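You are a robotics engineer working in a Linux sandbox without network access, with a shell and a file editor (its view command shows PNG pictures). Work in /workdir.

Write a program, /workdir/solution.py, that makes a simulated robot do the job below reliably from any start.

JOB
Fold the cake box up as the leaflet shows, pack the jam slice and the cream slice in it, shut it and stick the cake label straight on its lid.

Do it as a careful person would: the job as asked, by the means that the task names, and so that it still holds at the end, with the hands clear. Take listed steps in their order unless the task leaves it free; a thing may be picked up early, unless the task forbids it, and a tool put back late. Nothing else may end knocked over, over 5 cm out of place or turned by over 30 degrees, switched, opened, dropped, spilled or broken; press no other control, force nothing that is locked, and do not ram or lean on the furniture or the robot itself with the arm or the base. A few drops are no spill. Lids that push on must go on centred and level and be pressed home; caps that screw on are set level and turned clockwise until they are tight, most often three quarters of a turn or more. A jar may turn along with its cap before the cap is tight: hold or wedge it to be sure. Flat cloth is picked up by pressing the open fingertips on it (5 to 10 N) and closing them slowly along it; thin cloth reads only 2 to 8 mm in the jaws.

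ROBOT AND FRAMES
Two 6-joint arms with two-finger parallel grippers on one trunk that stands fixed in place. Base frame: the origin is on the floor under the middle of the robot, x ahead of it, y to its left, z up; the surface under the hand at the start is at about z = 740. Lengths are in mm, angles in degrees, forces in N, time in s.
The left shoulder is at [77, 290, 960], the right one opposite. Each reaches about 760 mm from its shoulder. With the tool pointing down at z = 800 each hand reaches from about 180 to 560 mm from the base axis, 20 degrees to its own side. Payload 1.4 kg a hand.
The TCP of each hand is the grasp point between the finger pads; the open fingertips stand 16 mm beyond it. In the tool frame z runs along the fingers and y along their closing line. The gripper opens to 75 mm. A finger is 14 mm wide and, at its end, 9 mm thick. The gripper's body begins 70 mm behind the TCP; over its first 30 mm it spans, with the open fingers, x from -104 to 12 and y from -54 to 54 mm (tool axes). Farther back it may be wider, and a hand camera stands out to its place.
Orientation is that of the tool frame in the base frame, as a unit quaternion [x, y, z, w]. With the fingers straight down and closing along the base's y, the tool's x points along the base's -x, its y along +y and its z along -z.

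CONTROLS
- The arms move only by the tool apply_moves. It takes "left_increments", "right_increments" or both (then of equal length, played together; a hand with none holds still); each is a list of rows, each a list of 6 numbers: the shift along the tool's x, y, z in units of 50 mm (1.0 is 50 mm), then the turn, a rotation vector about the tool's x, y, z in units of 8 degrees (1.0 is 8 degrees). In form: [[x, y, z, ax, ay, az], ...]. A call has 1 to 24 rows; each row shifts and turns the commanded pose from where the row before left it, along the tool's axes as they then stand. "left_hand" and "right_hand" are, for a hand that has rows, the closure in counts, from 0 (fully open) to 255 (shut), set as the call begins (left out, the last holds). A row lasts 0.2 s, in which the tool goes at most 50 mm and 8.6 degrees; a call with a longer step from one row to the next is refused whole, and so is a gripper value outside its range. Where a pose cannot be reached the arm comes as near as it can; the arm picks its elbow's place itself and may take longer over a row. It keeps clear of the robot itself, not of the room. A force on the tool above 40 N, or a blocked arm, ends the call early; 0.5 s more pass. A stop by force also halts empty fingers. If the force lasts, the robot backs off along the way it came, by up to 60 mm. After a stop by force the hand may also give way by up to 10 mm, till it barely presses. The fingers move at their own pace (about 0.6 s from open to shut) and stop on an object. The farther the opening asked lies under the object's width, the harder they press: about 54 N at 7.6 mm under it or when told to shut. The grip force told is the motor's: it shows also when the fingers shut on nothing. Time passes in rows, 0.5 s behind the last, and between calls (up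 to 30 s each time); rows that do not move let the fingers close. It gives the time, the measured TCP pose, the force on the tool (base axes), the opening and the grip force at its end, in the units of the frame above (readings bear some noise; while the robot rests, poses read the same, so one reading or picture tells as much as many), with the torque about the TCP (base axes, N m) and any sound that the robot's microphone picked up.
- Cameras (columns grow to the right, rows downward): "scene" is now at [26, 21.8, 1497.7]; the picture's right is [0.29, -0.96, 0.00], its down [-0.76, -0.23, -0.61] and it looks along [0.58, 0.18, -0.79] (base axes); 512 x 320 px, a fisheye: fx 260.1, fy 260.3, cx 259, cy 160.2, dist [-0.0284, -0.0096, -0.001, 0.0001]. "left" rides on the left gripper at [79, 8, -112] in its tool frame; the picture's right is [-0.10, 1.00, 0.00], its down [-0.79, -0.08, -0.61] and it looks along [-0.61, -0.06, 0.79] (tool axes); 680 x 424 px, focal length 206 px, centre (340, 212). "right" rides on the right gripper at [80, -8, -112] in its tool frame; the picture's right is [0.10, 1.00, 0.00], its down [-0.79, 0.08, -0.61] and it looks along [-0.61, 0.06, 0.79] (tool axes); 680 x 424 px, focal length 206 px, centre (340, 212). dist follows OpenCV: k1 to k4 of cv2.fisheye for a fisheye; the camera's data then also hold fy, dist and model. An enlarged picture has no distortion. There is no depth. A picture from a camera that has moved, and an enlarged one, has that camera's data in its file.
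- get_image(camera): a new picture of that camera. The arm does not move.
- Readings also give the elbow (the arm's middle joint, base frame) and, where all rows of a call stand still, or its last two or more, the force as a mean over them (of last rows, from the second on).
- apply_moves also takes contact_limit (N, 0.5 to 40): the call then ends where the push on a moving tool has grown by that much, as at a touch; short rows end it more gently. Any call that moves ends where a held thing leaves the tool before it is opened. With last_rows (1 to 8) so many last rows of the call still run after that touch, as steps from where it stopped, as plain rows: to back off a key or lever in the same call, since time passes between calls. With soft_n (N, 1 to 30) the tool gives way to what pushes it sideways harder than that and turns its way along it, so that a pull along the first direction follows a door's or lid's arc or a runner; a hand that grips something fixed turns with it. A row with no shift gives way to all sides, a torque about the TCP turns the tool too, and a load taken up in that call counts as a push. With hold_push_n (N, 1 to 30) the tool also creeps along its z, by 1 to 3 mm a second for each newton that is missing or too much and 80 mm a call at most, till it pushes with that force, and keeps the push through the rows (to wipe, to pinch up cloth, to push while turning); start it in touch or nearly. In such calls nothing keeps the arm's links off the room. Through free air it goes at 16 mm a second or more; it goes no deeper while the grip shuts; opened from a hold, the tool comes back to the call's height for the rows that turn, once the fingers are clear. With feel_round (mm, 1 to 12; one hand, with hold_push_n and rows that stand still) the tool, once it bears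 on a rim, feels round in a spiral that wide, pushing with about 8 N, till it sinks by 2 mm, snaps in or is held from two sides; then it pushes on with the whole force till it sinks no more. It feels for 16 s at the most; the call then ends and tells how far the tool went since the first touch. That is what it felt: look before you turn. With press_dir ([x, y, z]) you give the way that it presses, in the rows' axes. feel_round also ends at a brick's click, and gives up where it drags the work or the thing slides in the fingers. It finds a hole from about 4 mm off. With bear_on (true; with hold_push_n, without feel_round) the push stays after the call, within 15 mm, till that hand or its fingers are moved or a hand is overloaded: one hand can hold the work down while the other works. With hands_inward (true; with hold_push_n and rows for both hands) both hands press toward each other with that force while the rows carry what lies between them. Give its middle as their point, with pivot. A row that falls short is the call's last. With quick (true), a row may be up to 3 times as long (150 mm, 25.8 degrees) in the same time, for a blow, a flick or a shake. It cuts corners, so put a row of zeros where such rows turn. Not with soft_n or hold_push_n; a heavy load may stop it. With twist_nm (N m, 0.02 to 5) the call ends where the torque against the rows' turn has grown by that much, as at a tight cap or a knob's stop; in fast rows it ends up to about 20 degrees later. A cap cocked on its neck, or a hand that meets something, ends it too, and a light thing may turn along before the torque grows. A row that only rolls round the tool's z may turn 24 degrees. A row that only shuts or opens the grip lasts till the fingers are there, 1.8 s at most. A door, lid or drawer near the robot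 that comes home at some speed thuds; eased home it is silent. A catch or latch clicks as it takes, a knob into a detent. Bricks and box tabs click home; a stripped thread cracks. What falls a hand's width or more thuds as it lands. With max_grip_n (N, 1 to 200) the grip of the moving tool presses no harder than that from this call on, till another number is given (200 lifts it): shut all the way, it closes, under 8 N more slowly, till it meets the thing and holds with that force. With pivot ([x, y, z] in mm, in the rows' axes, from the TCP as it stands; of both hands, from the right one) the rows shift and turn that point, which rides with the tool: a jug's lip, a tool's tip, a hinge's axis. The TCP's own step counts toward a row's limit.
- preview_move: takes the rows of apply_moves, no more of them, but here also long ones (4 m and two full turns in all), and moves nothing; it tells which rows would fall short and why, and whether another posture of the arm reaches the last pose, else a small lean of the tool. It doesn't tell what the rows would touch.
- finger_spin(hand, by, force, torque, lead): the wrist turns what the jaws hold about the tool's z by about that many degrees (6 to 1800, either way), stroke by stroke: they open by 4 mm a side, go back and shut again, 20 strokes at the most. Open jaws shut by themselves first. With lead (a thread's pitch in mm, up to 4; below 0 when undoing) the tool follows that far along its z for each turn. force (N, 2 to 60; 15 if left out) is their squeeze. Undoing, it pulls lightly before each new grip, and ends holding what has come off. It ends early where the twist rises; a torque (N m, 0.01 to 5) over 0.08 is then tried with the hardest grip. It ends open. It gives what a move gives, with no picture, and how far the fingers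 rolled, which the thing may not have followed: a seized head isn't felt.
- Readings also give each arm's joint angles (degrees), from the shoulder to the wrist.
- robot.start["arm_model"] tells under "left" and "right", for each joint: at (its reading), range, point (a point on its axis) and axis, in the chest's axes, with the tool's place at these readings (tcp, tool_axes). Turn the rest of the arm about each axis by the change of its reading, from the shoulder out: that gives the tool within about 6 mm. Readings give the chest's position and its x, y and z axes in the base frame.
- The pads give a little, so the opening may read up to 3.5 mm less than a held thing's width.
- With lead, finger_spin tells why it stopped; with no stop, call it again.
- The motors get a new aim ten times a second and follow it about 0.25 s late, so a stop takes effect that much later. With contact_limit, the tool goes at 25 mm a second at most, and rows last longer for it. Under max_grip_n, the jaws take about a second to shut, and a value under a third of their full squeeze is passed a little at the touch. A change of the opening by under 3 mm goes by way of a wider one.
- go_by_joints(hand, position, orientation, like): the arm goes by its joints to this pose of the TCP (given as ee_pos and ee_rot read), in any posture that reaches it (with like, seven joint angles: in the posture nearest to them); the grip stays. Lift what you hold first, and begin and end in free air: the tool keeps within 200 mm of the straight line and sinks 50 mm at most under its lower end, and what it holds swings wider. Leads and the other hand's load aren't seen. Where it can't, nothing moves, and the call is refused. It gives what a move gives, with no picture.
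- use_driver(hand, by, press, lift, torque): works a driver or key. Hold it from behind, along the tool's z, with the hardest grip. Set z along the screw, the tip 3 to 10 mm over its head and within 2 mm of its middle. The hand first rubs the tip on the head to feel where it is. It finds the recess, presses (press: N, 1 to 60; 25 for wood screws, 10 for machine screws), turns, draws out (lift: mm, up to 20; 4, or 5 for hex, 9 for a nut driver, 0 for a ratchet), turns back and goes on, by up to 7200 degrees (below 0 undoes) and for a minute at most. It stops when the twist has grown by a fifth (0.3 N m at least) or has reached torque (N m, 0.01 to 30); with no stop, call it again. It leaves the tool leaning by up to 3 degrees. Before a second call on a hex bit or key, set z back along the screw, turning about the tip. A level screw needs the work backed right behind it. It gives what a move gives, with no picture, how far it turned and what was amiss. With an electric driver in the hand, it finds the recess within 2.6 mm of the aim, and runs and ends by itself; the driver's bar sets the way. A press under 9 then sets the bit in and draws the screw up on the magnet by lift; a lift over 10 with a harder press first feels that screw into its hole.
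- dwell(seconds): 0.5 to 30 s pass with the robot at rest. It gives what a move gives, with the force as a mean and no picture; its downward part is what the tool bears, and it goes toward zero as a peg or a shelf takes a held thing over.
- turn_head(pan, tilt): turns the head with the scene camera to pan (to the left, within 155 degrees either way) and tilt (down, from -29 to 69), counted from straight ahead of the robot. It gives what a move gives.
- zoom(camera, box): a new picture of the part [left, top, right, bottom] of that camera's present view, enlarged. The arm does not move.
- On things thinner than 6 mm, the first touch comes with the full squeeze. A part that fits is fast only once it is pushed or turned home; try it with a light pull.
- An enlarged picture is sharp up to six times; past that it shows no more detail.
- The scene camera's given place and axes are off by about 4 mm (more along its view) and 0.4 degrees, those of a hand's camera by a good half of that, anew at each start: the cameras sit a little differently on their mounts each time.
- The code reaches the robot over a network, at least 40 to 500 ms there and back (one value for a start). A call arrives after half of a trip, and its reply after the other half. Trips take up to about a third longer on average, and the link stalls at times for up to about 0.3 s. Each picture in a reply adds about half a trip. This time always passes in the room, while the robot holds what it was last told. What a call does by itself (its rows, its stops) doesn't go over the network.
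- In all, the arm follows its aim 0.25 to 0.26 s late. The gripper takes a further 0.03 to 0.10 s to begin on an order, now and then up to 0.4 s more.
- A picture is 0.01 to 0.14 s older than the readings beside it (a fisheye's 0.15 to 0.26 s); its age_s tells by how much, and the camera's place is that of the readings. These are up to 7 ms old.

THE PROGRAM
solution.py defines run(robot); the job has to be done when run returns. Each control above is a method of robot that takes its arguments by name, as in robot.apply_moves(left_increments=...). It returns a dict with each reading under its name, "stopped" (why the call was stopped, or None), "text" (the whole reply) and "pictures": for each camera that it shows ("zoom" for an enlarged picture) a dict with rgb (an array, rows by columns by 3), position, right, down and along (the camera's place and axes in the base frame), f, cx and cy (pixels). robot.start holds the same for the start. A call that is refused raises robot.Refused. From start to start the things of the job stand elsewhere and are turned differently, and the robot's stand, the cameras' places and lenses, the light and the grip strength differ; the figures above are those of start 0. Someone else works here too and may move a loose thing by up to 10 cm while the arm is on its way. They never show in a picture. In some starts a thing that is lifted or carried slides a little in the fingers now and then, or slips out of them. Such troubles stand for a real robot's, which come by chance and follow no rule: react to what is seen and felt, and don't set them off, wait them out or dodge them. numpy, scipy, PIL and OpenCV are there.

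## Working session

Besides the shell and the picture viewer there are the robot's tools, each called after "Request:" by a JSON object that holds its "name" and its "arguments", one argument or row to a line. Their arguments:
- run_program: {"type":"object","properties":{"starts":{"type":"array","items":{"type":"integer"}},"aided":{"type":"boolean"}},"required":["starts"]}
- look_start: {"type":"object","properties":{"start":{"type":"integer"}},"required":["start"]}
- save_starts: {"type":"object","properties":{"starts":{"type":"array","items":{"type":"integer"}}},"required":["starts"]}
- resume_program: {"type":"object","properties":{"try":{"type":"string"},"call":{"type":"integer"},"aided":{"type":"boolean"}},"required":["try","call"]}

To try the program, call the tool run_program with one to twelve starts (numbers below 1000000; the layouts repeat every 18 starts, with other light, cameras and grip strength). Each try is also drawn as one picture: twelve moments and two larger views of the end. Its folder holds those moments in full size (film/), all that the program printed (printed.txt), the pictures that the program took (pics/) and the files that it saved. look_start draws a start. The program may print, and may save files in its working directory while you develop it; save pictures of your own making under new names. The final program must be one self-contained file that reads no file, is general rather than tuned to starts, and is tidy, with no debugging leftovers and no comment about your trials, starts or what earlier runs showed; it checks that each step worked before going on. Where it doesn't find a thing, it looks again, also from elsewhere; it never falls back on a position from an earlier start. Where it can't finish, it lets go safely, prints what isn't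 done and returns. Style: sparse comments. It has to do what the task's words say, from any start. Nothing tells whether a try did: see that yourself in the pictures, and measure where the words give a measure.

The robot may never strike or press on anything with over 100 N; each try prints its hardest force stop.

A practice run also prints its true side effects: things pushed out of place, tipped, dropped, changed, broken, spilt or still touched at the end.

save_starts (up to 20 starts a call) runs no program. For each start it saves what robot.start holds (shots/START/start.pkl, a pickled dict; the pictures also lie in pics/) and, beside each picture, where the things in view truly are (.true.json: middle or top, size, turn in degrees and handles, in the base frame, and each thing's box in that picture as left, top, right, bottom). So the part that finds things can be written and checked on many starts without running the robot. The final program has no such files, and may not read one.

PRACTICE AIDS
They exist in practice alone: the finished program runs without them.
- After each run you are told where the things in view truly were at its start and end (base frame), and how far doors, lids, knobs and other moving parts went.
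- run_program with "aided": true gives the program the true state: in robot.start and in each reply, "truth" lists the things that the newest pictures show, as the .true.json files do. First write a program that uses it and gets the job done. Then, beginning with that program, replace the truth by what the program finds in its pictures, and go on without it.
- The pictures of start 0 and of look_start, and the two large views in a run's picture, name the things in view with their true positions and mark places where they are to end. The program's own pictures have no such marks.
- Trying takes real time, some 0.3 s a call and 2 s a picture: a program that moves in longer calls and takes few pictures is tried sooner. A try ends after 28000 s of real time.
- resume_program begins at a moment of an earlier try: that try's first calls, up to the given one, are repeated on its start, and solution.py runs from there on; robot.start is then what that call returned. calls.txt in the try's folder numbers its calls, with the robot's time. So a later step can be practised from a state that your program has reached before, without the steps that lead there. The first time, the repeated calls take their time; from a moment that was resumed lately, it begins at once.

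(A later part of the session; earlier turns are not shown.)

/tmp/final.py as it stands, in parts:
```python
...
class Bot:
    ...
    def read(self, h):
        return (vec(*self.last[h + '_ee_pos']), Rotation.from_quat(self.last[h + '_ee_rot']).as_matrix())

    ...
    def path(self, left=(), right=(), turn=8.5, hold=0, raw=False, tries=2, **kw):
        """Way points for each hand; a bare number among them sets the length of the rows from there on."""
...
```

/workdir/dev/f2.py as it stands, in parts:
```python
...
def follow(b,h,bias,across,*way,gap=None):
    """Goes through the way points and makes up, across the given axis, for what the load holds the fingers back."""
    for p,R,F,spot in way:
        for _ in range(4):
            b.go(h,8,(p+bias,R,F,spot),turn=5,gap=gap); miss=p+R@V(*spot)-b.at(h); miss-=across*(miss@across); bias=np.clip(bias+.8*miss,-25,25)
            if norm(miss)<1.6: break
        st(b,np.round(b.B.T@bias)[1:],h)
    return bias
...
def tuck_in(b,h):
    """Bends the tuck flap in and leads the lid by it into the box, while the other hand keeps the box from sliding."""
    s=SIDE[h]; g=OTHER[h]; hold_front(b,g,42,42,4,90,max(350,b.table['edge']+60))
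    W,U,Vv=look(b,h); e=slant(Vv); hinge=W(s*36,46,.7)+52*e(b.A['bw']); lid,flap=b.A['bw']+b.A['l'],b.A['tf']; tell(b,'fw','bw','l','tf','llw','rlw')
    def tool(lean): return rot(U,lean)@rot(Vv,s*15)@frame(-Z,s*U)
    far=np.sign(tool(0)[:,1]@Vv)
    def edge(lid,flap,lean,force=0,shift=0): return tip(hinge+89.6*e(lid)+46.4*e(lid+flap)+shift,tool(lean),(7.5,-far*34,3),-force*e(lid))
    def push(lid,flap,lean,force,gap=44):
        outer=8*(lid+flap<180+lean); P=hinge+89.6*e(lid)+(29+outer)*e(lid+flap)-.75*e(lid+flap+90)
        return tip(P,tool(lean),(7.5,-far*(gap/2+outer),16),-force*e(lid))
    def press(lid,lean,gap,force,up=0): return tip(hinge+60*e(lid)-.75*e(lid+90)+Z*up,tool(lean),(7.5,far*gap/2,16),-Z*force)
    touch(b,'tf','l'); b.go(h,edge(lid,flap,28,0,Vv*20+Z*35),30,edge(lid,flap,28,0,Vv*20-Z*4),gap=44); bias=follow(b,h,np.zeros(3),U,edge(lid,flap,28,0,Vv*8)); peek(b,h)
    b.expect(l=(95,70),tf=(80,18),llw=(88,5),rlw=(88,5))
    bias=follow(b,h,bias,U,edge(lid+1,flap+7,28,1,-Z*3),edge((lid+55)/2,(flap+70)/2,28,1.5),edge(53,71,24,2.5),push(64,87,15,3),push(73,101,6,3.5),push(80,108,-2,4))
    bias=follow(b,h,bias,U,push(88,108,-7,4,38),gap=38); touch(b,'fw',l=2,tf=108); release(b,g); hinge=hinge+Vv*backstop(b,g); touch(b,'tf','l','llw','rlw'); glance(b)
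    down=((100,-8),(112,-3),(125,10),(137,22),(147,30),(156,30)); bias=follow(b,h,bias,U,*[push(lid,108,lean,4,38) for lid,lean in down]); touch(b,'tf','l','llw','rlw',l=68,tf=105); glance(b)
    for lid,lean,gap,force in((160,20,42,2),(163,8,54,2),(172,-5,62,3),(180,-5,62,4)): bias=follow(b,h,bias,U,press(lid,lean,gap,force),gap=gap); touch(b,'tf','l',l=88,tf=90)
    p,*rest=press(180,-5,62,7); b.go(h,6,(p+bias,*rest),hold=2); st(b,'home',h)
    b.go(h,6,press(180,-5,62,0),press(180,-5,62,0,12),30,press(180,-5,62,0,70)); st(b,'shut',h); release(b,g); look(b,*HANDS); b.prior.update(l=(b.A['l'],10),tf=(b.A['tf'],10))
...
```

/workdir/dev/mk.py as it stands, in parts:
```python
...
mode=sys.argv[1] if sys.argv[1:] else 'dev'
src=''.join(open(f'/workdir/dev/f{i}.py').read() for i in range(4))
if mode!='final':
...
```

```bash
cd /workdir; cat dev/tr.py | head -30; python3 dev/tr.py 089/17:143:150 llw | cut -c1-170; python3 dev/tr.py 089/17:159:166 llw | cut -c1-170;  grep -h " 95 [lr]lw" runs/08[79]_start*/log.txt | awk '{print $4,$10,$11,$12,$13,$14,$15,$16,$17}' | tr '\n' ';' | cut -c1-2200
```

```text
import sys,pickle,numpy as np
run,lo,hi=sys.argv[1].split(':'); H=pickle.load(open('/workdir/runs/'+run.replace('/','_start')+'/hist.pkl','rb')); names=sys.argv[2:]
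for n,name,kw,cmd,r,pics in H:
    if int(lo)<=n<=int(hi):
        T={''.join(w[0] for w in t['name'].replace('cake box ','').split()):t for t in r.get('truth',[])}; c=T.get('cb',{})
        print(n,name[:5],''.join(k[0] for k in kw if 'incr' in k),c.get('centre'),c.get('yaw'),c.get('tilt'),*[f"{k}={T[k]['now']:.0f}" for k in names if k in T],r.get('left_finger_gap'),r.get('right_finger_gap'))
143 apply r [317.0, -10.0, 741.0] -89.0 0 llw=0 0.0 0.0
144 apply l [317.0, -10.0, 741.0] -89.0 0 llw=0 0.0 0.0
145 apply l [317.0, -10.0, 741.0] -89.0 0 llw=0 0.0 0.0
146 apply lr [317.0, -10.0, 741.0] -89.0 0 llw=24 0.0 0.0
147 apply lr [317.0, -9.0, 741.0] -91.0 0 llw=24 0.0 0.0
148 apply l [317.0, -7.0, 741.0] -93.0 0 llw=6 0.0 0.0
149 apply l [317.0, -7.0, 741.0] -93.0 0 llw=6 0.0 0.0
150 apply l [317.0, -7.0, 741.0] -93.0 0 llw=6 0.0 0.0
159 apply r [317.0, -6.0, 741.0] -93.0 0 llw=6 0.0 0.0
160 apply l [317.0, -6.0, 741.0] -93.0 0 llw=6 0.0 0.0
161 apply l [317.0, -6.0, 741.0] -93.0 0 llw=6 0.0 0.0
162 apply l [317.0, -6.0, 741.0] -93.0 0 llw=6 0.0 0.0
163 apply lr [317.0, -6.0, 741.0] -93.0 0 llw=51 0.0 0.0
164 apply lr [317.0, -6.0, 741.0] -93.0 0 llw=101 0.0 0.0
165 apply l [317.0, -6.0, 741.0] -93.0 0 llw=172 0.0 0.0
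166 apply l [317.0, -6.0, 741.0] -93.0 0 llw=172 0.0 0.0
rlw=99 [ 74 148 32] [-2 2 -1] ;llw=96 [-74 147 31] [ 3 8 -1] ;rlw=95 [ 74 147 34] [-4 10 -2] ;llw=96 [-74 147 31] [ 2 5 -2] ;rlw=98 [ 72 145 34] [-3 14 -2] ;llw=101 [-70 146 35] [ 2 5 -2] ;rlw=98 [ 73 145 32] [-2 4 -2] ;llw=86 [-76 147 26] [ 3 12 0] ;rlw=96 [ 74 145 31] [-2 -3 -1] ;llw=93 [-75 146 31] [ 1 -2 -2] ;rlw=97 [ 74 146 31] [-2 7 -1] ;llw=94 [-74 146 30] [ 3 8 -1] ;rlw=102 [ 71 148 32] [-1 2 -1] ;llw=100 [-72 147 32] [ 2 2 -1] ;rlw=92 [ 75 147 30] [-3 8 -1] ;llw=98 [-74 146 31] [ 3 7 -1] ;rlw=98 [ 73 144 30] [-1 0 -1] ;llw=100 [-71 144 30] [2 7 0]  ;rlw=94 [ 73 145 32] [-3 11 -2] ;llw=98 [-72 144 32] [ 3 5 -1] ;rlw=95 [ 76 145 31] [-1 -5 -2] ;llw=98 [-73 145 31] [ 4 12 -1] ;rlw=97 [ 73 142 33] [-1 0 -2] ;llw=100 [-71 146 34] [ 2 6 -1] ;rlw=96 [ 74 148 33] [-2 1 -2] ;llw=94 [-75 147 31] [ 3 2 -1] ;rlw=95 [ 74 143 31] [ 3 -12 -2];llw=100 [-74 147 30] [ 2 -1 0] ;rlw=95 [ 74 147 31] [-2 1 -1] ;llw=101 [-70 141 30] [ 4 17 -1] ;rlw=96 [ 74 145 31] [-2 1 -2] ;llw=96 [-72 143 30] [2 5 0]  ;rlw=95 [ 74 146 32] [-3 7 -1] ;llw=96 [-73 146 31] [ 2 1 -1] ;rlw=84 [ 79 149 43] [ -1 -13 -5];llw=99 [-73 146 32] [ 2 5 -1] ;rlw=96 [ 74 146 32] [-3 6 -1] ;llw=24 [-110 149 18] [12 5 -2]  ;llw=101 [-73 143 30] [3 9 0]  ;rlw=99 [ 73 147 32] [ 0 -5 -2];llw=98 [-73 146 31] [ 1 -4 -1] ;rlw=97 [ 73 146 29] [ 0 -3 -1];llw=93 [-75 146 30] [ 3 11 -2] ;rlw=93 [ 74 146 32] [-4 8 -2] ;llw=99 [-71 148 33] [ 1 -4 -1] ;rlw=95 [ 74 148 32] [ 0 -3 -2];llw=92 [-76 147 31] [ 5 16 -1] ;rlw=97 [ 71 146 33] [-2 3 -2] ;llw=94 [-75 145 30] [ 3 6 -1] ;
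```

```bash
cd /workdir; python3 - <<'EOF'
import sys; sys.path.insert(0,'/workdir/dev'); from ed import Ed
with Ed('f2.py') as e:
    e.sub("push(73,101,6,3.5),push(80,108,-2,4))","push(73,99,6,3.5),push(80,104,-2,3.8))")
    e.sub("push(88,108,-7,4,38),gap=38)","push(88,104,-7,3.8,38),gap=38)")
    e.sub("down=((100,-8),(112,-3),(125,10),(137,22),(147,30),(156,30)); bias=follow(b,h,bias,U,*[push(lid,108,lean,4,38) for lid,lean in down])","down=((100,107,-8),(112,109,-3),(125,111,10),(137,111,22),(147,111,30),(156,109,30)); bias=follow(b,h,bias,U,*[push(*p,4,38) for p in down])")
EOF
python3 dev/mk.py final /tmp/final.py; python3 dev/mk.py dev; cat > dev/sh.py <<'EOF'
import re,glob,sys
for d in sorted(glob.glob(f'/workdir/runs/{sys.argv[1]}_start*'),key=lambda s:int(s.split('start')[1])):
    L=open(d+'/log.txt').read()
    if '== shut_lid' not in L: continue
    L=L[L.index('== shut_lid'):]; S=L.split('== lay_label')[0]; out=[]
    for l in S.split('\n'):
        m=re.search(r'bw=(-?\d+)\S* l=(-?\d+)\S* tf=(-?\d+)',l)
        if m:
            tag=l.split()[2]; bw,li,tf=map(int,m.groups())
            if tag in('backstop',): out.append('B')
            elif tag in('left',): out.append(f'{tag}:{bw},{li},{tf}')
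            elif tag.startswith('[') and 78<bw+li<160: out.append(f'{tf}')
    print(d.split('start')[1],*out,'|',*re.findall(r'held (-?[\d.]+) ',L),'|',*re.findall(r'sunk (\S+ ?\d*)',L))
EOF
```

```text
1881 lines
```

Request:
{"name": "run_program", "arguments": {
  "starts": [100,101,102,103,104,105,106,107,109,112,116,117],
  "aided": true
}}

```text
start 100: the program ran to its end; ended at 848 s after 547 calls; force stops 0; side effects: none; picture: runs/090_start100/film.png
truly, at the start (base frame, mm): cake box middle [427.0, -31.0, 741.0], turned -57.0 degrees; jam slice middle [444.0, 286.0, 753.0], turned -169.0 degrees; cake box inside top [430.0, -29.0, 742.0], turned -57.0 degrees; cream slice middle [578.0, 171.0, 755.0], turned -43.0 degrees; cake label middle [336.0, -307.0, 815.0], turned -120.0 degrees; cake box front wall middle [367.0, -70.0, 741.0], turned to -0.0 degrees (shut 90.0, open 0.0); cake box right front ear middle [424.0, -156.0, 741.0], turned to -0.0 degrees (shut 90.0, open 0.0); cake box left inner wall middle [336.0, 110.0, 741.0], turned to -0.0 degrees (shut 90.0, open 0.0); cake box left front ear middle [312.0, 17.0, 741.0], turned to -0.0 degrees (shut 90.0, open 0.0); cake box left wall top middle [351.0, 87.0, 741.0], turned to -0.0 degrees (shut 90.0, open 0.0); cake box left outer wall middle [366.0, 63.0, 741.0], turned to 0.0 degrees (shut 90.0, open 0.0); label feeder middle [378.0, -331.0, 777.0], turned -120.0 degrees; cake box right outer wall middle [488.0, -125.0, 741.0], turned to -0.0 degrees (shut 90.0, open 0.0); cake box right wall top middle [503.0, -149.0, 741.0], turned to -0.0 degrees (shut 90.0, open 0.0); cake box left back ear middle [430.0, 94.0, 741.0], turned to 0.0 degrees (shut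 90.0, open 0.0); cake box right inner wall middle [518.0, -172.0, 741.0], turned to -0.0 degrees (shut 90.0, open 0.0)
truly, at the end (base frame, mm): cake box middle [352.0, 48.0, 741.0], turned -87.0 degrees; cream slice middle [349.0, 79.0, 755.0], turned 3.0 degrees; cake label middle [355.0, 26.0, 792.0], turned -87.0 degrees; label feeder middle [378.0, -331.0, 777.0], turned -120.0 degrees; cake box left wall top middle [347.0, 132.0, 793.0], turned to 92.8 degrees (shut 90.0, open 0.0); cake box left outer wall middle [347.0, 134.0, 767.0], turned to 89.5 degrees (shut 90.0, open 0.0); cake box left inner wall middle [347.0, 129.0, 767.0], turned to 86.4 degrees (shut 90.0, open 0.0); cake box left lid wing middle [351.0, 124.0, 772.0], turned to 95.6 degrees (shut 90.0, open 0.0); cake box lid middle [355.0, 48.0, 791.0], turned to 94.9 degrees (shut 90.0, open 0.0); cake box front wall middle [305.0, 46.0, 767.0], turned to 89.0 degrees (shut 90.0, open 0.0); cake box tuck flap middle [309.0, 46.0, 766.0], turned to 84.2 degrees (shut 90.0, open 0.0); cake box right wall top middle [356.0, -36.0, 793.0], turned to 91.5 degrees (shut 90.0, open 0.0); cake box right outer wall middle [356.0, -38.0, 767.0], turned to 89.5 degrees (shut 90.0, open 0.0); cake box back wall middle [398.0, 50.0, 767.0], turned to 87.8 degrees (shut 90.0, open 0.0); cake box right inner wall middle [356.0, -33.0, 768.0], turned to 87.7 degrees (shut 90.0, open 0.0); cake box right lid wing middle [358.0, -26.0, 772.0], turned to 99.0 degrees (shut 90.0, open 0.0)
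truly, parts that move: cake box front wall turns from 90 (shut) to 0 (open) degrees: -0 at the start, -0 to 155.5 on the way, 89 at the end; cake box right front ear turns from 90 (shut) to 0 (open) degrees: -0 at the start, -46.7 to 172 on the way, 89.4 at the end; cake box left inner wall turns from 90 (shut) to 0 (open) degrees: -0 at the start, -2.1 to 107.6 on the way, 86.4 at the end; cake box left front ear turns from 90 (shut) to 0 (open) degrees: -0 at the start, -46.7 to 172 on the way, 89.4 at the end; cake box left wall top turns from 90 (shut) to 0 (open) degrees: -0 at the start, -0 to 148.4 on the way, 92.8 at the end; cake box left outer wall turns from 90 (shut) to 0 (open) degrees: 0 at the start, -0.7 to 90 on the way, 89.5 at the end; cake box right outer wall turns from 90 (shut) to 0 (open) degrees: -0 at the start, -0 to 90.5 on the way, 89.5 at the end; cake box right wall top turns from 90 (shut) to 0 (open) degrees: -0 at the start, -0 to 151.3 on the way, 91.5 at the end
547; 847;

start 101: the program ran to its end; ended at 137 s after 74 calls; force stops 0; side effects: none; picture: runs/090_start101/film.png
truly, at the start (base frame, mm): cake box middle [463.0, -60.0, 741.0], turned 103.0 degrees; jam slice middle [464.0, 190.0, 753.0], turned -115.0 degrees; cake box inside top [459.0, -61.0, 742.0], turned 103.0 degrees; cream slice middle [286.0, 113.0, 753.0], turned 99.0 degrees; cake label middle [452.0, -402.0, 815.0], turned -86.0 degrees; cake box left lid wing middle [345.0, -187.0, 741.0], turned to 0.0 degrees (shut 90.0, open 0.0); cake box left back ear middle [418.0, -176.0, 741.0], turned to 0.0 degrees (shut 90.0, open 0.0); cake box lid middle [324.0, -92.0, 741.0], turned to -0.0 degrees (shut 90.0, open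 0.0); cake box right back ear middle [371.0, 24.0, 741.0], turned to 0.0 degrees (shut 90.0, open 0.0); cake box right inner wall middle [425.0, 103.0, 741.0], turned to -0.0 degrees (shut 90.0, open 0.0); cake box right lid wing middle [301.0, 1.0, 741.0], turned to 0.0 degrees (shut 90.0, open 0.0); cake box back wall middle [393.0, -77.0, 741.0], turned to -0.0 degrees (shut 90.0, open 0.0); cake box right wall top middle [431.0, 76.0, 741.0], turned to -0.0 degrees (shut 90.0, open 0.0); cake box tuck flap middle [258.0, -108.0, 741.0], turned to -0.0 degrees (shut 90.0, open 0.0); cake box right outer wall middle [438.0, 49.0, 741.0], turned to -0.0 degrees (shut 90.0, open 0.0); cake box left outer wall middle [488.0, -169.0, 741.0], turned to -0.0 degrees (shut 90.0, open 0.0)
truly, at the end (base frame, mm): cake box middle [463.0, -60.0, 741.0], turned 103.0 degrees; jam slice middle [464.0, 190.0, 753.0], turned -115.0 degrees; cake box inside top [459.0, -61.0, 742.0], turned 103.0 degrees; cream slice middle [400.0, 352.0, 753.0], turned -180.0 degrees; cake label middle [452.0, -402.0, 815.0], turned -86.0 degrees; cake box left lid wing middle [345.0, -187.0, 741.0], turned to 0.0 degrees (shut 90.0, open 0.0); cake box left back ear middle [418.0, -176.0, 741.0], turned to 0.0 degrees (shut 90.0, open 0.0); cake box tuck flap middle [258.0, -108.0, 741.0], turned to -0.0 degrees (shut 90.0, open 0.0); cake box lid middle [324.0, -92.0, 741.0], turned to -0.0 degrees (shut 90.0, open 0.0); label feeder middle [500.0, -398.0, 777.0], turned -86.0 degrees; cake box left inner wall middle [501.0, -224.0, 741.0], turned to -0.0 degrees (shut 90.0, open 0.0); cake box left wall top middle [495.0, -197.0, 741.0], turned to -0.0 degrees (shut 90.0, open 0.0);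 cake box right inner wall middle [425.0, 103.0, 741.0], turned to -0.0 degrees (shut 90.0, open 0.0); cake box left outer wall middle [488.0, -169.0, 741.0], turned to -0.0 degrees (shut 90.0, open 0.0); cake box back wall middle [393.0, -77.0, 741.0], turned to -0.0 degrees (shut 90.0, open 0.0); cake box right wall top middle [431.0, 76.0, 741.0], turned to -0.0 degrees (shut 90.0, open 0.0)
truly, parts that move: cake box left lid wing turns from 90 (shut) to 0 (open) degrees: 0 at the start, 0 to 0 on the way, 0 at the end; cake box left back ear turns from 90 (shut) to 0 (open) degrees: 0 at the start, 0 to 0 on the way, 0 at the end; cake box lid turns from 90 (shut) to 0 (open) degrees: -0 at the start, -0 to -0 on the way, -0 at the end; cake box right back ear turns from 90 (shut) to 0 (open) degrees: 0 at the start, 0 to 0 on the way, 0 at the end; cake box right inner wall turns from 90 (shut) to 0 (open) degrees: -0 at the start, -0 to -0 on the way, -0 at the end; cake box right lid wing turns from 90 (shut) to 0 (open) degrees: 0 at the start, 0 to 0 on the way, 0 at the end; cake box back wall turns from 90 (shut) to 0 (open) degrees: -0 at the start, -0 to -0 on the way, -0 at the end; cake box right wall top turns from 90 (shut) to 0 (open) degrees: -0 at the start, -0 to -0 on the way, -0 at the end
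74; 136; ; make_room@51: the jam slice has been moved; make_room@61: the jam slice has been moved; make_room@70: the jam slice has been moved; Not done: folding the box, packing the slices, shutting the box, sticking the label on (the jam slice has been moved)

start 102: the program ran to its end; ended at 811 s after 539 calls; force stops 0; side effects: none; picture: runs/090_start102/film.png
truly, at the start (base frame, mm): cake box middle [348.0, -58.0, 741.0], turned -117.0 degrees; jam slice middle [409.0, 214.0, 753.0], turned -17.0 degrees; cake box inside top [352.0, -59.0, 742.0], turned -117.0 degrees; cream slice middle [520.0, 174.0, 753.0], turned 35.0 degrees; cake label middle [346.0, -393.0, 815.0], turned -117.0 degrees; cake box right back ear middle [364.0, -181.0, 741.0], turned to 0.0 degrees (shut 90.0, open 0.0); cake box right outer wall middle [297.0, -157.0, 741.0], turned to -0.0 degrees (shut 90.0, open 0.0); cake box right wall top middle [284.0, -182.0, 741.0], turned to -0.0 degrees (shut 90.0, open 0.0); cake box right lid wing middle [432.0, -209.0, 741.0], turned to 0.0 degrees (shut 90.0, open 0.0); cake box right inner wall middle [272.0, -207.0, 741.0], turned to -0.0 degrees (shut 90.0, open 0.0); cake box back wall middle [413.0, -90.0, 741.0], turned to -0.0 degrees (shut 90.0, open 0.0); cake box right front ear middle [239.0, -117.0, 741.0], turned to -0.0 degrees (shut 90.0, open 0.0); cake box lid middle [476.0, -123.0, 741.0], turned to -0.0 degrees (shut 90.0, open 0.0); cake box front wall middle [285.0, -25.0, 741.0], turned to 0.0 degrees (shut 90.0, open 0.0); cake box tuck flap middle [536.0, -154.0, 741.0], turned to -0.0 degrees (shut 90.0, open 0.0); label feeder middle [388.0, -415.0, 777.0], turned -117.0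 degrees
truly, at the end (base frame, mm): cake box middle [356.0, -28.0, 741.0], turned -91.0 degrees; cream slice middle [361.0, 4.0, 755.0], turned -1.0 degrees; cake label middle [357.0, -50.0, 792.0], turned -91.0 degrees; label feeder middle [388.0, -415.0, 777.0], turned -117.0 degrees; cake box right wall top middle [355.0, -111.0, 793.0], turned to 90.6 degrees (shut 90.0, open 0.0); cake box right front ear middle [327.0, -111.0, 767.0], turned to 89.3 degrees (shut 90.0, open 0.0); cake box right outer wall middle [355.0, -114.0, 767.0], turned to 89.4 degrees (shut 90.0, open 0.0); cake box right inner wall middle [356.0, -109.0, 768.0], turned to 88.6 degrees (shut 90.0, open 0.0); cake box right lid wing middle [360.0, -103.0, 772.0], turned to 95.9 degrees (shut 90.0, open 0.0); cake box left wall top middle [357.0, 56.0, 793.0], turned to 95.2 degrees (shut 90.0, open 0.0); cake box left front ear middle [329.0, 56.0, 767.0], turned to 89.3 degrees (shut 90.0, open 0.0); cake box left outer wall middle [357.0, 58.0, 767.0], turned to 89.5 degrees (shut 90.0, open 0.0); cake box left inner wall middle [357.0, 53.0, 767.0], turned to 84.0 degrees (shut 90.0, open 0.0); cake box left lid wing middle [362.0, 47.0, 772.0], turned to 99.6 degrees (shut 90.0, open 0.0); cake box lid middle [361.0, -28.0, 791.0], turned to 96.8 degrees (shut 90.0, open 0.0); cake box front wall middle [309.0, -27.0, 767.0], turned to 86.0 degrees (shut 90.0, open 0.0)
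truly, parts that move: cake box right back ear turns from 90 (shut) to 0 (open) degrees: 0 at the start, -11.2 to 171.9 on the way, 89.3 at the end; cake box right outer wall turns from 90 (shut) to 0 (open) degrees: -0 at the start, -0.5 to 90.5 on the way, 89.4 at the end; cake box right wall top turns from 90 (shut) to 0 (open) degrees: -0 at the start, -0 to 148 on the way, 90.6 at the end; cake box right lid wing turns from 90 (shut) to 0 (open) degrees: 0 at the start, 0 to 172 on the way, 95.9 at the end; cake box right inner wall turns from 90 (shut) to 0 (open) degrees: -0 at the start, -0 to 107.1 on the way, 88.6 at the end; cake box back wall turns from 90 (shut) to 0 (open) degrees: -0 at the start, -0.5 to 150.8 on the way, 85.8 at the end; cake box right front ear turns from 90 (shut) to 0 (open) degrees: -0 at the start, -44 to 172 on the way, 89.3 at the end; cake box lid turns from 90 (shut) to 0 (open) degrees: -0 at the start, -121.9 to 98.1 on the way, 96.8 at the end
539; 810;

start 103: the program ran to its end; ended at 883 s after 558 calls; force stops 0; side effects: none; picture: runs/090_start103/film.png
truly, at the start (base frame, mm): cake box middle [466.0, -9.0, 741.0], turned -108.0 degrees; jam slice middle [516.0, 182.0, 755.0], turned 4.0 degrees; cake box inside top [470.0, -10.0, 742.0], turned -108.0 degrees; cream slice middle [400.0, 182.0, 753.0], turned 41.0 degrees; cake label middle [414.0, -450.0, 815.0], turned -68.0 degrees; cake box left front ear middle [432.0, 111.0, 741.0], turned to -0.0 degrees (shut 90.0, open 0.0); cake box front wall middle [398.0, 13.0, 741.0], turned to 0.0 degrees (shut 90.0, open 0.0); cake box left outer wall middle [501.0, 97.0, 741.0], turned to 0.0 degrees (shut 90.0, open 0.0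); cake box left wall top middle [510.0, 124.0, 741.0], turned to -0.0 degrees (shut 90.0, open 0.0); cake box right front ear middle [368.0, -85.0, 741.0], turned to -0.0 degrees (shut 90.0, open 0.0); cake box left inner wall middle [518.0, 151.0, 741.0], turned to -0.0 degrees (shut 90.0, open 0.0); cake box right inner wall middle [414.0, -169.0, 741.0], turned to -0.0 degrees (shut 90.0, open 0.0); cake box right wall top middle [423.0, -142.0, 741.0], turned to -0.0 degrees (shut 90.0, open 0.0); cake box right outer wall middle [432.0, -116.0, 741.0], turned to -0.0 degrees (shut 90.0, open 0.0); cake box left back ear middle [565.0, 67.0, 741.0], turned to 0.0 degrees (shut 90.0, open 0.0); cake box back wall middle [535.0, -31.0, 741.0], turned to -0.0 degrees (shut 90.0, open 0.0)
truly, at the end (base frame, mm): cake box middle [378.0, -27.0, 741.0], turned -89.0 degrees; jam slice middle [380.0, -62.0, 755.0], turned 1.0 degrees; cream slice middle [376.0, 1.0, 755.0], turned 1.0 degrees; cake label middle [377.0, -52.0, 792.0], turned -89.0 degrees; cake box right wall top middle [379.0, -111.0, 793.0], turned to 91.7 degrees (shut 90.0, open 0.0); cake box right front ear middle [351.0, -111.0, 766.0], turned to 89.4 degrees (shut 90.0, open 0.0); cake box right outer wall middle [379.0, -113.0, 767.0], turned to 89.5 degrees (shut 90.0, open 0.0); cake box right inner wall middle [379.0, -108.0, 768.0], turned to 87.5 degrees (shut 90.0, open 0.0); cake box right lid wing middle [379.0, -102.0, 772.0], turned to 99.5 degrees (shut 90.0, open 0.0); label feeder middle [459.0, -432.0, 777.0], turned -68.0 degrees; cake box left wall top middle [376.0, 56.0, 793.0], turned to 93.7 degrees (shut 90.0, open 0.0); cake box left front ear middle [349.0, 56.0,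 766.0], turned to 89.4 degrees (shut 90.0, open 0.0); cake box left outer wall middle [376.0, 59.0, 767.0], turned to 89.5 degrees (shut 90.0, open 0.0); cake box left inner wall middle [376.0, 54.0, 767.0], turned to 85.5 degrees (shut 90.0, open 0.0); cake box left lid wing middle [377.0, 47.0, 772.0], turned to 100.6 degrees (shut 90.0, open 0.0); cake box lid middle [378.0, -27.0, 791.0], turned to 91.7 degrees (shut 90.0, open 0.0)
truly, parts that move: cake box left front ear turns from 90 (shut) to 0 (open) degrees: -0 at the start, -40 to 172 on the way, 89.4 at the end; cake box front wall turns from 90 (shut) to 0 (open) degrees: 0 at the start, 0 to 153.8 on the way, 87.5 at the end; cake box left outer wall turns from 90 (shut) to 0 (open) degrees: 0 at the start, -0.2 to 90.5 on the way, 89.5 at the end; cake box left wall top turns from 90 (shut) to 0 (open) degrees: -0 at the start, -0 to 141.2 on the way, 93.7 at the end; cake box right front ear turns from 90 (shut) to 0 (open) degrees: -0 at the start, -40 to 172 on the way, 89.4 at the end; cake box left inner wall turns from 90 (shut) to 0 (open) degrees: -0 at the start, -0 to 105 on the way, 85.5 at the end; cake box right inner wall turns from 90 (shut) to 0 (open) degrees: -0 at the start, -2.7 to 108.4 on the way, 87.5 at the end; cake box right wall top turns from 90 (shut) to 0 (open) degrees: -0 at the start, -0 to 150.5 on the way, 91.7 at the end
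558; 883; ; slide_box@98: the box did not follow the hand

start 104: the program ran to its end; ended at 880 s after 542 calls; force stops 0; side effects: none; picture: runs/090_start104/film.png
truly, at the start (base frame, mm): cake box middle [442.0, 21.0, 741.0], turned -96.0 degrees; jam slice middle [642.0, 169.0, 753.0], turned 116.0 degrees; cake box inside top [446.0, 21.0, 742.0], turned -96.0 degrees; cream slice middle [507.0, 240.0, 755.0], turned -115.0 degrees; cake label middle [553.0, -289.0, 815.0], turned -89.0 degrees; cake box right front ear middle [362.0, -74.0, 741.0], turned to -0.0 degrees (shut 90.0, open 0.0); cake box right inner wall middle [425.0, -146.0, 741.0], turned to -0.0 degrees (shut 90.0, open 0.0); cake box right wall top middle [428.0, -118.0, 741.0], turned to -0.0 degrees (shut 90.0, open 0.0); cake box right outer wall middle [430.0, -90.0, 741.0], turned to -0.0 degrees (shut 90.0, open 0.0); cake box left front ear middle [383.0, 131.0, 741.0], turned to -0.0 degrees (shut 90.0, open 0.0); cake box front wall middle [371.0, 29.0, 741.0], turned to -0.0 degrees (shut 90.0, open 0.0); cake box left outer wall middle [454.0, 133.0, 741.0], turned to -0.0 degrees (shut 90.0, open 0.0); cake box left wall top middle [456.0, 161.0, 741.0], turned to -0.0 degrees (shut 90.0, open 0.0); cake box right back ear middle [501.0, -89.0, 741.0], turned to 0.0 degrees (shut 90.0, open 0.0); cake box left inner wall middle [459.0, 188.0, 741.0], turned to -0.0 degrees (shut 90.0, open 0.0); cake box back wall middle [514.0, 14.0, 741.0], turned to 0.0 degrees (shut 90.0, open 0.0)
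truly, at the end (base frame, mm): cake box middle [373.0, 67.0, 741.0], turned -92.0 degrees; jam slice middle [367.0, 34.0, 755.0], turned 177.0 degrees; cake box inside top [377.0, 67.0, 742.0], turned -92.0 degrees; cream slice middle [371.0, 97.0, 755.0], turned -3.0 degrees; cake label middle [369.0, 45.0, 792.0], turned -93.0 degrees; cake box left wall top middle [376.0, 151.0, 793.0], turned to 90.2 degrees (shut 90.0, open 0.0); cake box left front ear middle [348.0, 152.0, 767.0], turned to 89.3 degrees (shut 90.0, open 0.0); cake box left outer wall middle [376.0, 153.0, 767.0], turned to 89.5 degrees (shut 90.0, open 0.0); cake box left inner wall middle [376.0, 148.0, 768.0], turned to 89.0 degrees (shut 90.0, open 0.0); cake box left lid wing middle [376.0, 143.0, 772.0], turned to 95.6 degrees (shut 90.0, open 0.0); cake box lid middle [373.0, 67.0, 791.0], turned to 92.0 degrees (shut 90.0, open 0.0); cake box front wall middle [325.0, 69.0, 767.0], turned to 85.9 degrees (shut 90.0, open 0.0); cake box tuck flap middle [329.0, 69.0, 766.0], turned to 87.3 degrees (shut 90.0, open 0.0); cake box back wall middle [418.0, 66.0, 767.0], turned to 90.6 degrees (shut 90.0, open 0.0); cake box right wall top middle [369.0, -16.0, 793.0], turned to 91.6 degrees (shut 90.0, open 0.0); cake box right front ear middle [341.0, -15.0, 767.0], turned to 89.3 degrees (shut 90.0, open 0.0)
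truly, parts that move: cake box right front ear turns from 90 (shut) to 0 (open) degrees: -0 at the start, -40.8 to 172 on the way, 89.3 at the end; cake box right inner wall turns from 90 (shut) to 0 (open) degrees: -0 at the start, -0 to 106.9 on the way, 87.6 at the end; cake box right wall top turns from 90 (shut) to 0 (open) degrees: -0 at the start, -0 to 148 on the way, 91.6 at the end; cake box right outer wall turns from 90 (shut) to 0 (open) degrees: -0 at the start, -0.1 to 89.8 on the way, 89.5 at the end; cake box left front ear turns from 90 (shut) to 0 (open) degrees: -0 at the start, -40.8 to 172 on the way, 89.3 at the end; cake box front wall turns from 90 (shut) to 0 (open) degrees: -0 at the start, -0 to 154 on the way, 85.9 at the end; cake box left outer wall turns from 90 (shut) to 0 (open) degrees: -0 at the start, -0.6 to 90.3 on the way, 89.5 at the end; cake box left wall top turns from 90 (shut) to 0 (open) degrees: -0 at the start, -0 to 142.4 on the way, 90.2 at the end
542; 879;

start 105: the program ran to its end; ended at 797 s after 540 calls; force stops 0; side effects: none; picture: runs/090_start105/film.png
truly, at the start (base frame, mm): cake box middle [453.0, -2.0, 741.0], turned -122.0 degrees; jam slice middle [392.0, 184.0, 753.0], turned -40.0 degrees; cake box inside top [457.0, -4.0, 742.0], turned -122.0 degrees; cream slice middle [605.0, 166.0, 755.0], turned -84.0 degrees; cake label middle [537.0, -475.0, 815.0], turned -76.0 degrees; cake box right inner wall middle [364.0, -144.0, 741.0], turned to -0.0 degrees (shut 90.0, open 0.0); cake box right wall top middle [379.0, -121.0, 741.0], turned to -0.0 degrees (shut 90.0, open 0.0); cake box right front ear middle [339.0, -52.0, 741.0], turned to -0.0 degrees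 (shut 90.0, open 0.0); cake box right outer wall middle [394.0, -97.0, 741.0], turned to -0.0 degrees (shut 90.0, open 0.0); cake box front wall middle [393.0, 36.0, 741.0], turned to -0.0 degrees (shut 90.0, open 0.0); cake box right back ear middle [458.0, -126.0, 741.0], turned to 0.0 degrees (shut 90.0, open 0.0); cake box left front ear middle [449.0, 123.0, 741.0], turned to -0.0 degrees (shut 90.0, open 0.0); cake box right lid wing middle [524.0, -160.0, 741.0], turned to 0.0 degrees (shut 90.0, open 0.0); cake box back wall middle [515.0, -40.0, 741.0], turned to 0.0 degrees (shut 90.0, open 0.0); cake box left outer wall middle [513.0, 93.0, 741.0], turned to -0.0 degrees (shut 90.0, open 0.0); cake box left wall top middle [528.0, 117.0, 741.0], turned to -0.0 degrees (shut 90.0, open 0.0)
truly, at the end (base frame, mm): cake box middle [380.0, -18.0, 741.0], turned -91.0 degrees; cream slice middle [384.0, 5.0, 755.0], turned -6.0 degrees; cake label middle [376.0, -43.0, 792.0], turned -91.0 degrees; cake box right wall top middle [377.0, -102.0, 793.0], turned to 93.8 degrees (shut 90.0, open 0.0); cake box right outer wall middle [377.0, -104.0, 767.0], turned to 89.5 degrees (shut 90.0, open 0.0); cake box right inner wall middle [378.0, -99.0, 767.0], turned to 85.4 degrees (shut 90.0, open 0.0); cake box right lid wing middle [381.0, -94.0, 772.0], turned to 94.7 degrees (shut 90.0, open 0.0); cake box left wall top middle [382.0, 65.0, 793.0], turned to 96.8 degrees (shut 90.0, open 0.0); cake box left outer wall middle [382.0, 68.0, 767.0], turned to 89.5 degrees (shut 90.0, open 0.0); cake box left inner wall middle [382.0, 63.0, 767.0], turned to 82.4 degrees (shut 90.0, open 0.0); cake box left lid wing middle [385.0, 58.0, 772.0], turned to 94.0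 degrees (shut 90.0, open 0.0); cake box lid middle [383.0, -18.0, 791.0], turned to 95.6 degrees (shut 90.0, open 0.0); cake box front wall middle [334.0, -17.0, 767.0], turned to 90.8 degrees (shut 90.0, open 0.0); cake box tuck flap middle [337.0, -17.0, 766.0], turned to 83.5 degrees (shut 90.0, open 0.0); cake box back wall middle [427.0, -20.0, 767.0], turned to 87.0 degrees (shut 90.0, open 0.0); label feeder middle [583.0, -463.0, 777.0], turned -76.0 degrees
truly, parts that move: cake box right inner wall turns from 90 (shut) to 0 (open) degrees: -0 at the start, -0.7 to 103.5 on the way, 85.4 at the end; cake box right wall top turns from 90 (shut) to 0 (open) degrees: -0 at the start, -0 to 149.9 on the way, 93.8 at the end; cake box right front ear turns from 90 (shut) to 0 (open) degrees: -0 at the start, -40.7 to 172 on the way, 89.4 at the end; cake box right outer wall turns from 90 (shut) to 0 (open) degrees: -0 at the start, -0.6 to 89.8 on the way, 89.5 at the end; cake box front wall turns from 90 (shut) to 0 (open) degrees: -0 at the start, -0 to 154 on the way, 90.8 at the end; cake box right back ear turns from 90 (shut) to 0 (open) degrees: 0 at the start, -10.5 to 172 on the way, 89.4 at the end; cake box left front ear turns from 90 (shut) to 0 (open) degrees: -0 at the start, -40.7 to 172 on the way, 89.4 at the end; cake box right lid wing turns from 90 (shut) to 0 (open) degrees: 0 at the start, 0 to 172 on the way, 94.7 at the end
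540; 796;

start 106: the program ran to its end; ended at 848 s after 567 calls; force stops 0; side effects: none; picture: runs/090_start106/film.png
truly, at the start (base frame, mm): cake box middle [403.0, 99.0, 741.0], turned -80.0 degrees; jam slice middle [377.0, 354.0, 753.0], turned 61.0 degrees; cake box inside top [407.0, 100.0, 742.0], turned -80.0 degrees; cream slice middle [541.0, 383.0, 753.0], turned 16.0 degrees; cake label middle [378.0, -337.0, 815.0], turned -83.0 degrees; cake box right front ear middle [353.0, -15.0, 741.0], turned to -0.0 degrees (shut 90.0, open 0.0); cake box front wall middle [333.0, 86.0, 741.0], turned to 0.0 degrees (shut 90.0, open 0.0); cake box right outer wall middle [423.0, -11.0, 741.0], turned to -0.0 degrees (shut 90.0, open 0.0); cake box right wall top middle [428.0, -39.0, 741.0], turned to -0.0 degrees (shut 90.0, open 0.0); cake box right inner wall middle [433.0, -66.0, 741.0], turned to -0.0 degrees (shut 90.0, open 0.0); cake box left inner wall middle [373.0, 264.0, 741.0], turned to -0.0 degrees (shut 90.0, open 0.0); cake box left front ear middle [316.0, 188.0, 741.0], turned to -0.0 degrees (shut 90.0, open 0.0); cake box left wall top middle [378.0, 237.0, 741.0], turned to -0.0 degrees (shut 90.0, open 0.0); cake box left outer wall middle [383.0, 209.0, 741.0], turned to -0.0 degrees (shut 90.0, open 0.0); cake box right back ear middle [491.0, 10.0, 741.0], turned to 0.0 degrees (shut 90.0, open 0.0); cake box left back ear middle [454.0, 213.0, 741.0], turned to 0.0 degrees (shut 90.0, open 0.0)
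truly, at the end (base frame, mm): cream slice middle [386.0, 34.0, 755.0], turned 4.0 degrees; cake label middle [391.0, -20.0, 792.0], turned -88.0 degrees; label feeder middle [426.0, -331.0, 777.0], turned -83.0 degrees; cake box left wall top middle [386.0, 85.0, 793.0], turned to 90.7 degrees (shut 90.0, open 0.0); cake box right wall top middle [392.0, -82.0, 793.0], turned to 92.6 degrees (shut 90.0, open 0.0); cake box left front ear middle [358.0, 84.0, 766.0], turned to 89.4 degrees (shut 90.0, open 0.0); cake box right front ear middle [365.0, -83.0, 766.0], turned to 89.4 degrees (shut 90.0, open 0.0); cake box left outer wall middle [386.0, 88.0, 767.0], turned to 89.5 degrees (shut 90.0, open 0.0); cake box right outer wall middle [392.0, -84.0, 767.0], turned to 89.5 degrees (shut 90.0, open 0.0); cake box left inner wall middle [386.0, 83.0, 768.0], turned to 88.5 degrees (shut 90.0, open 0.0); cake box left lid wing middle [386.0, 78.0, 772.0], turned to 92.4 degrees (shut 90.0, open 0.0); cake box right inner wall middle [392.0, -79.0, 768.0], turned to 86.6 degrees (shut 90.0, open 0.0); cake box right lid wing middle [392.0, -73.0, 772.0], turned to 98.7 degrees (shut 90.0, open 0.0); cake box lid middle [389.0, 2.0, 791.0], turned to 91.5 degrees (shut 90.0, open 0.0); cake box front wall middle [342.0, 0.0, 767.0], turned to 87.8 degrees (shut 90.0, open 0.0); cake box tuck flap middle [345.0, 0.0, 766.0], turned to 88.0 degrees (shut 90.0, open 0.0)
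truly, parts that move: cake box right front ear turns from 90 (shut) to 0 (open) degrees: -0 at the start, -44.1 to 172 on the way, 89.4 at the end; cake box front wall turns from 90 (shut) to 0 (open) degrees: 0 at the start, 0 to 154.9 on the way, 87.8 at the end; cake box right outer wall turns from 90 (shut) to 0 (open) degrees: -0 at the start, -0.1 to 89.9 on the way, 89.5 at the end; cake box right wall top turns from 90 (shut) to 0 (open) degrees: -0 at the start, -0 to 145.5 on the way, 92.6 at the end; cake box right inner wall turns from 90 (shut) to 0 (open) degrees: -0 at the start, -0 to 103.2 on the way, 86.6 at the end; cake box left inner wall turns from 90 (shut) to 0 (open) degrees: -0 at the start, -0 to 104.4 on the way, 88.5 at the end; cake box left front ear turns from 90 (shut) to 0 (open) degrees: -0 at the start, -44.1 to 172 on the way, 89.4 at the end; cake box left wall top turns from 90 (shut) to 0 (open) degrees: -0 at the start, -0 to 145.6 on the way, 90.7 at the end
567; 847; ; make_room@38: the jam slice has been moved; lay_label@513: the label is not in the fingers

start 107: the program ran to its end; ended at 821 s after 401 calls; force stops 0; side effects: none; picture: runs/090_start107/film.png
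truly, at the start (base frame, mm): cake box middle [383.0, -158.0, 741.0], turned -83.0 degrees; jam slice middle [549.0, 160.0, 753.0], turned 99.0 degrees; cake box inside top [387.0, -158.0, 742.0], turned -83.0 degrees; cream slice middle [303.0, 168.0, 753.0], turned 44.0 degrees; cake label middle [427.0, -468.0, 815.0], turned -89.0 degrees; cake box left inner wall middle [362.0, 9.0, 741.0], turned to -0.0 degrees (shut 90.0, open 0.0); cake box left wall top middle [366.0, -19.0, 741.0], turned to -0.0 degrees (shut 90.0, open 0.0); cake box left outer wall middle [369.0, -47.0, 741.0], turned to -0.0 degrees (shut 90.0, open 0.0); cake box left front ear middle [300.0, -64.0, 741.0], turned to -0.0 degrees (shut 90.0, open 0.0); cake box left back ear middle [440.0, -47.0, 741.0], turned to 0.0 degrees (shut 90.0, open 0.0); cake box front wall middle [311.0, -167.0, 741.0], turned to 0.0 degrees (shut 90.0, open 0.0); cake box right front ear middle [325.0, -269.0, 741.0], turned to -0.0 degrees (shut 90.0, open 0.0); cake box left lid wing middle [514.0, -45.0, 741.0], turned to 0.0 degrees (shut 90.0, open 0.0); cake box right outer wall middle [396.0, -269.0, 741.0], turned to -0.0 degrees (shut 90.0, open 0.0); cake box right wall top middle [400.0, -297.0, 741.0], turned to -0.0 degrees (shut 90.0, open 0.0); cake box back wall middle [454.0, -149.0, 741.0], turned to -0.0 degrees (shut 90.0, open 0.0)
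truly, at the end (base frame, mm): cake box middle [362.0, -14.0, 741.0], turned -89.0 degrees; jam slice middle [517.0, 414.0, 753.0], turned 179.0 degrees; cake box inside top [366.0, -14.0, 742.0], turned -89.0 degrees; cream slice middle [397.0, 326.0, 753.0], turned 180.0 degrees; cake label middle [427.0, -468.0, 815.0], turned -89.0 degrees; cake box right wall top middle [364.0, -98.0, 793.0], turned to 91.7 degrees (shut 90.0, open 0.0); cake box right outer wall middle [364.0, -100.0, 767.0], turned to 89.4 degrees (shut 90.0, open 0.0); cake box right inner wall middle [364.0, -95.0, 768.0], turned to 87.5 degrees (shut 90.0, open 0.0); cake box left wall top middle [360.0, 70.0, 793.0], turned to 94.7 degrees (shut 90.0, open 0.0); cake box right lid wing middle [450.0, -86.0, 827.0], turned to 101.4 degrees (shut 90.0, open 0.0); cake box left inner wall middle [361.0, 67.0, 767.0], turned to 84.5 degrees (shut 90.0, open 0.0); cake box left back ear middle [389.0, 70.0, 767.0], turned to 89.3 degrees (shut 90.0, open 0.0); cake box left lid wing middle [447.0, 62.0, 827.0], turned to 98.7 degrees (shut 90.0, open 0.0); label feeder middle [475.0, -467.0, 777.0], turned -89.0 degrees; cake box front wall middle [315.0, -15.0, 767.0], turned to 87.1 degrees (shut 90.0, open 0.0); cake box back wall middle [410.0, -13.0, 767.0], turned to 84.7 degrees (shut 90.0, open 0.0)
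truly, parts that move: cake box left inner wall turns from 90 (shut) to 0 (open) degrees: -0 at the start, -2 to 103.8 on the way, 84.5 at the end; cake box left wall top turns from 90 (shut) to 0 (open) degrees: -0 at the start, -0 to 147.3 on the way, 94.7 at the end; cake box left outer wall turns from 90 (shut) to 0 (open) degrees: -0 at the start, -0.1 to 90.3 on the way, 89.4 at the end; cake box left front ear turns from 90 (shut) to 0 (open) degrees: -0 at the start, -70.2 to 172 on the way, 89.3 at the end; cake box left back ear turns from 90 (shut) to 0 (open) degrees: 0 at the start, -34.3 to 172 on the way, 89.3 at the end; cake box front wall turns from 90 (shut) to 0 (open) degrees: 0 at the start, 0 to 162.3 on the way, 87.1 at the end; cake box right front ear turns from 90 (shut) to 0 (open) degrees: -0 at the start, -70.2 to 172 on the way, 89.3 at the end; cake box left lid wing turns from 90 (shut) to 0 (open) degrees: 0 at the start, 0 to 172 on the way, 98.7 at the end
401; 821; ; pack@377: the jam slice has been moved; pack@387: the jam slice has been moved; pack@397: the jam slice has been moved; Not done: packing the slices, shutting the box, sticking the label on (the jam slice has been moved)

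start 109: the program ran to its end; ended at 948 s after 527 calls; force stops 0; side effects: none; picture: runs/090_start109/film.png
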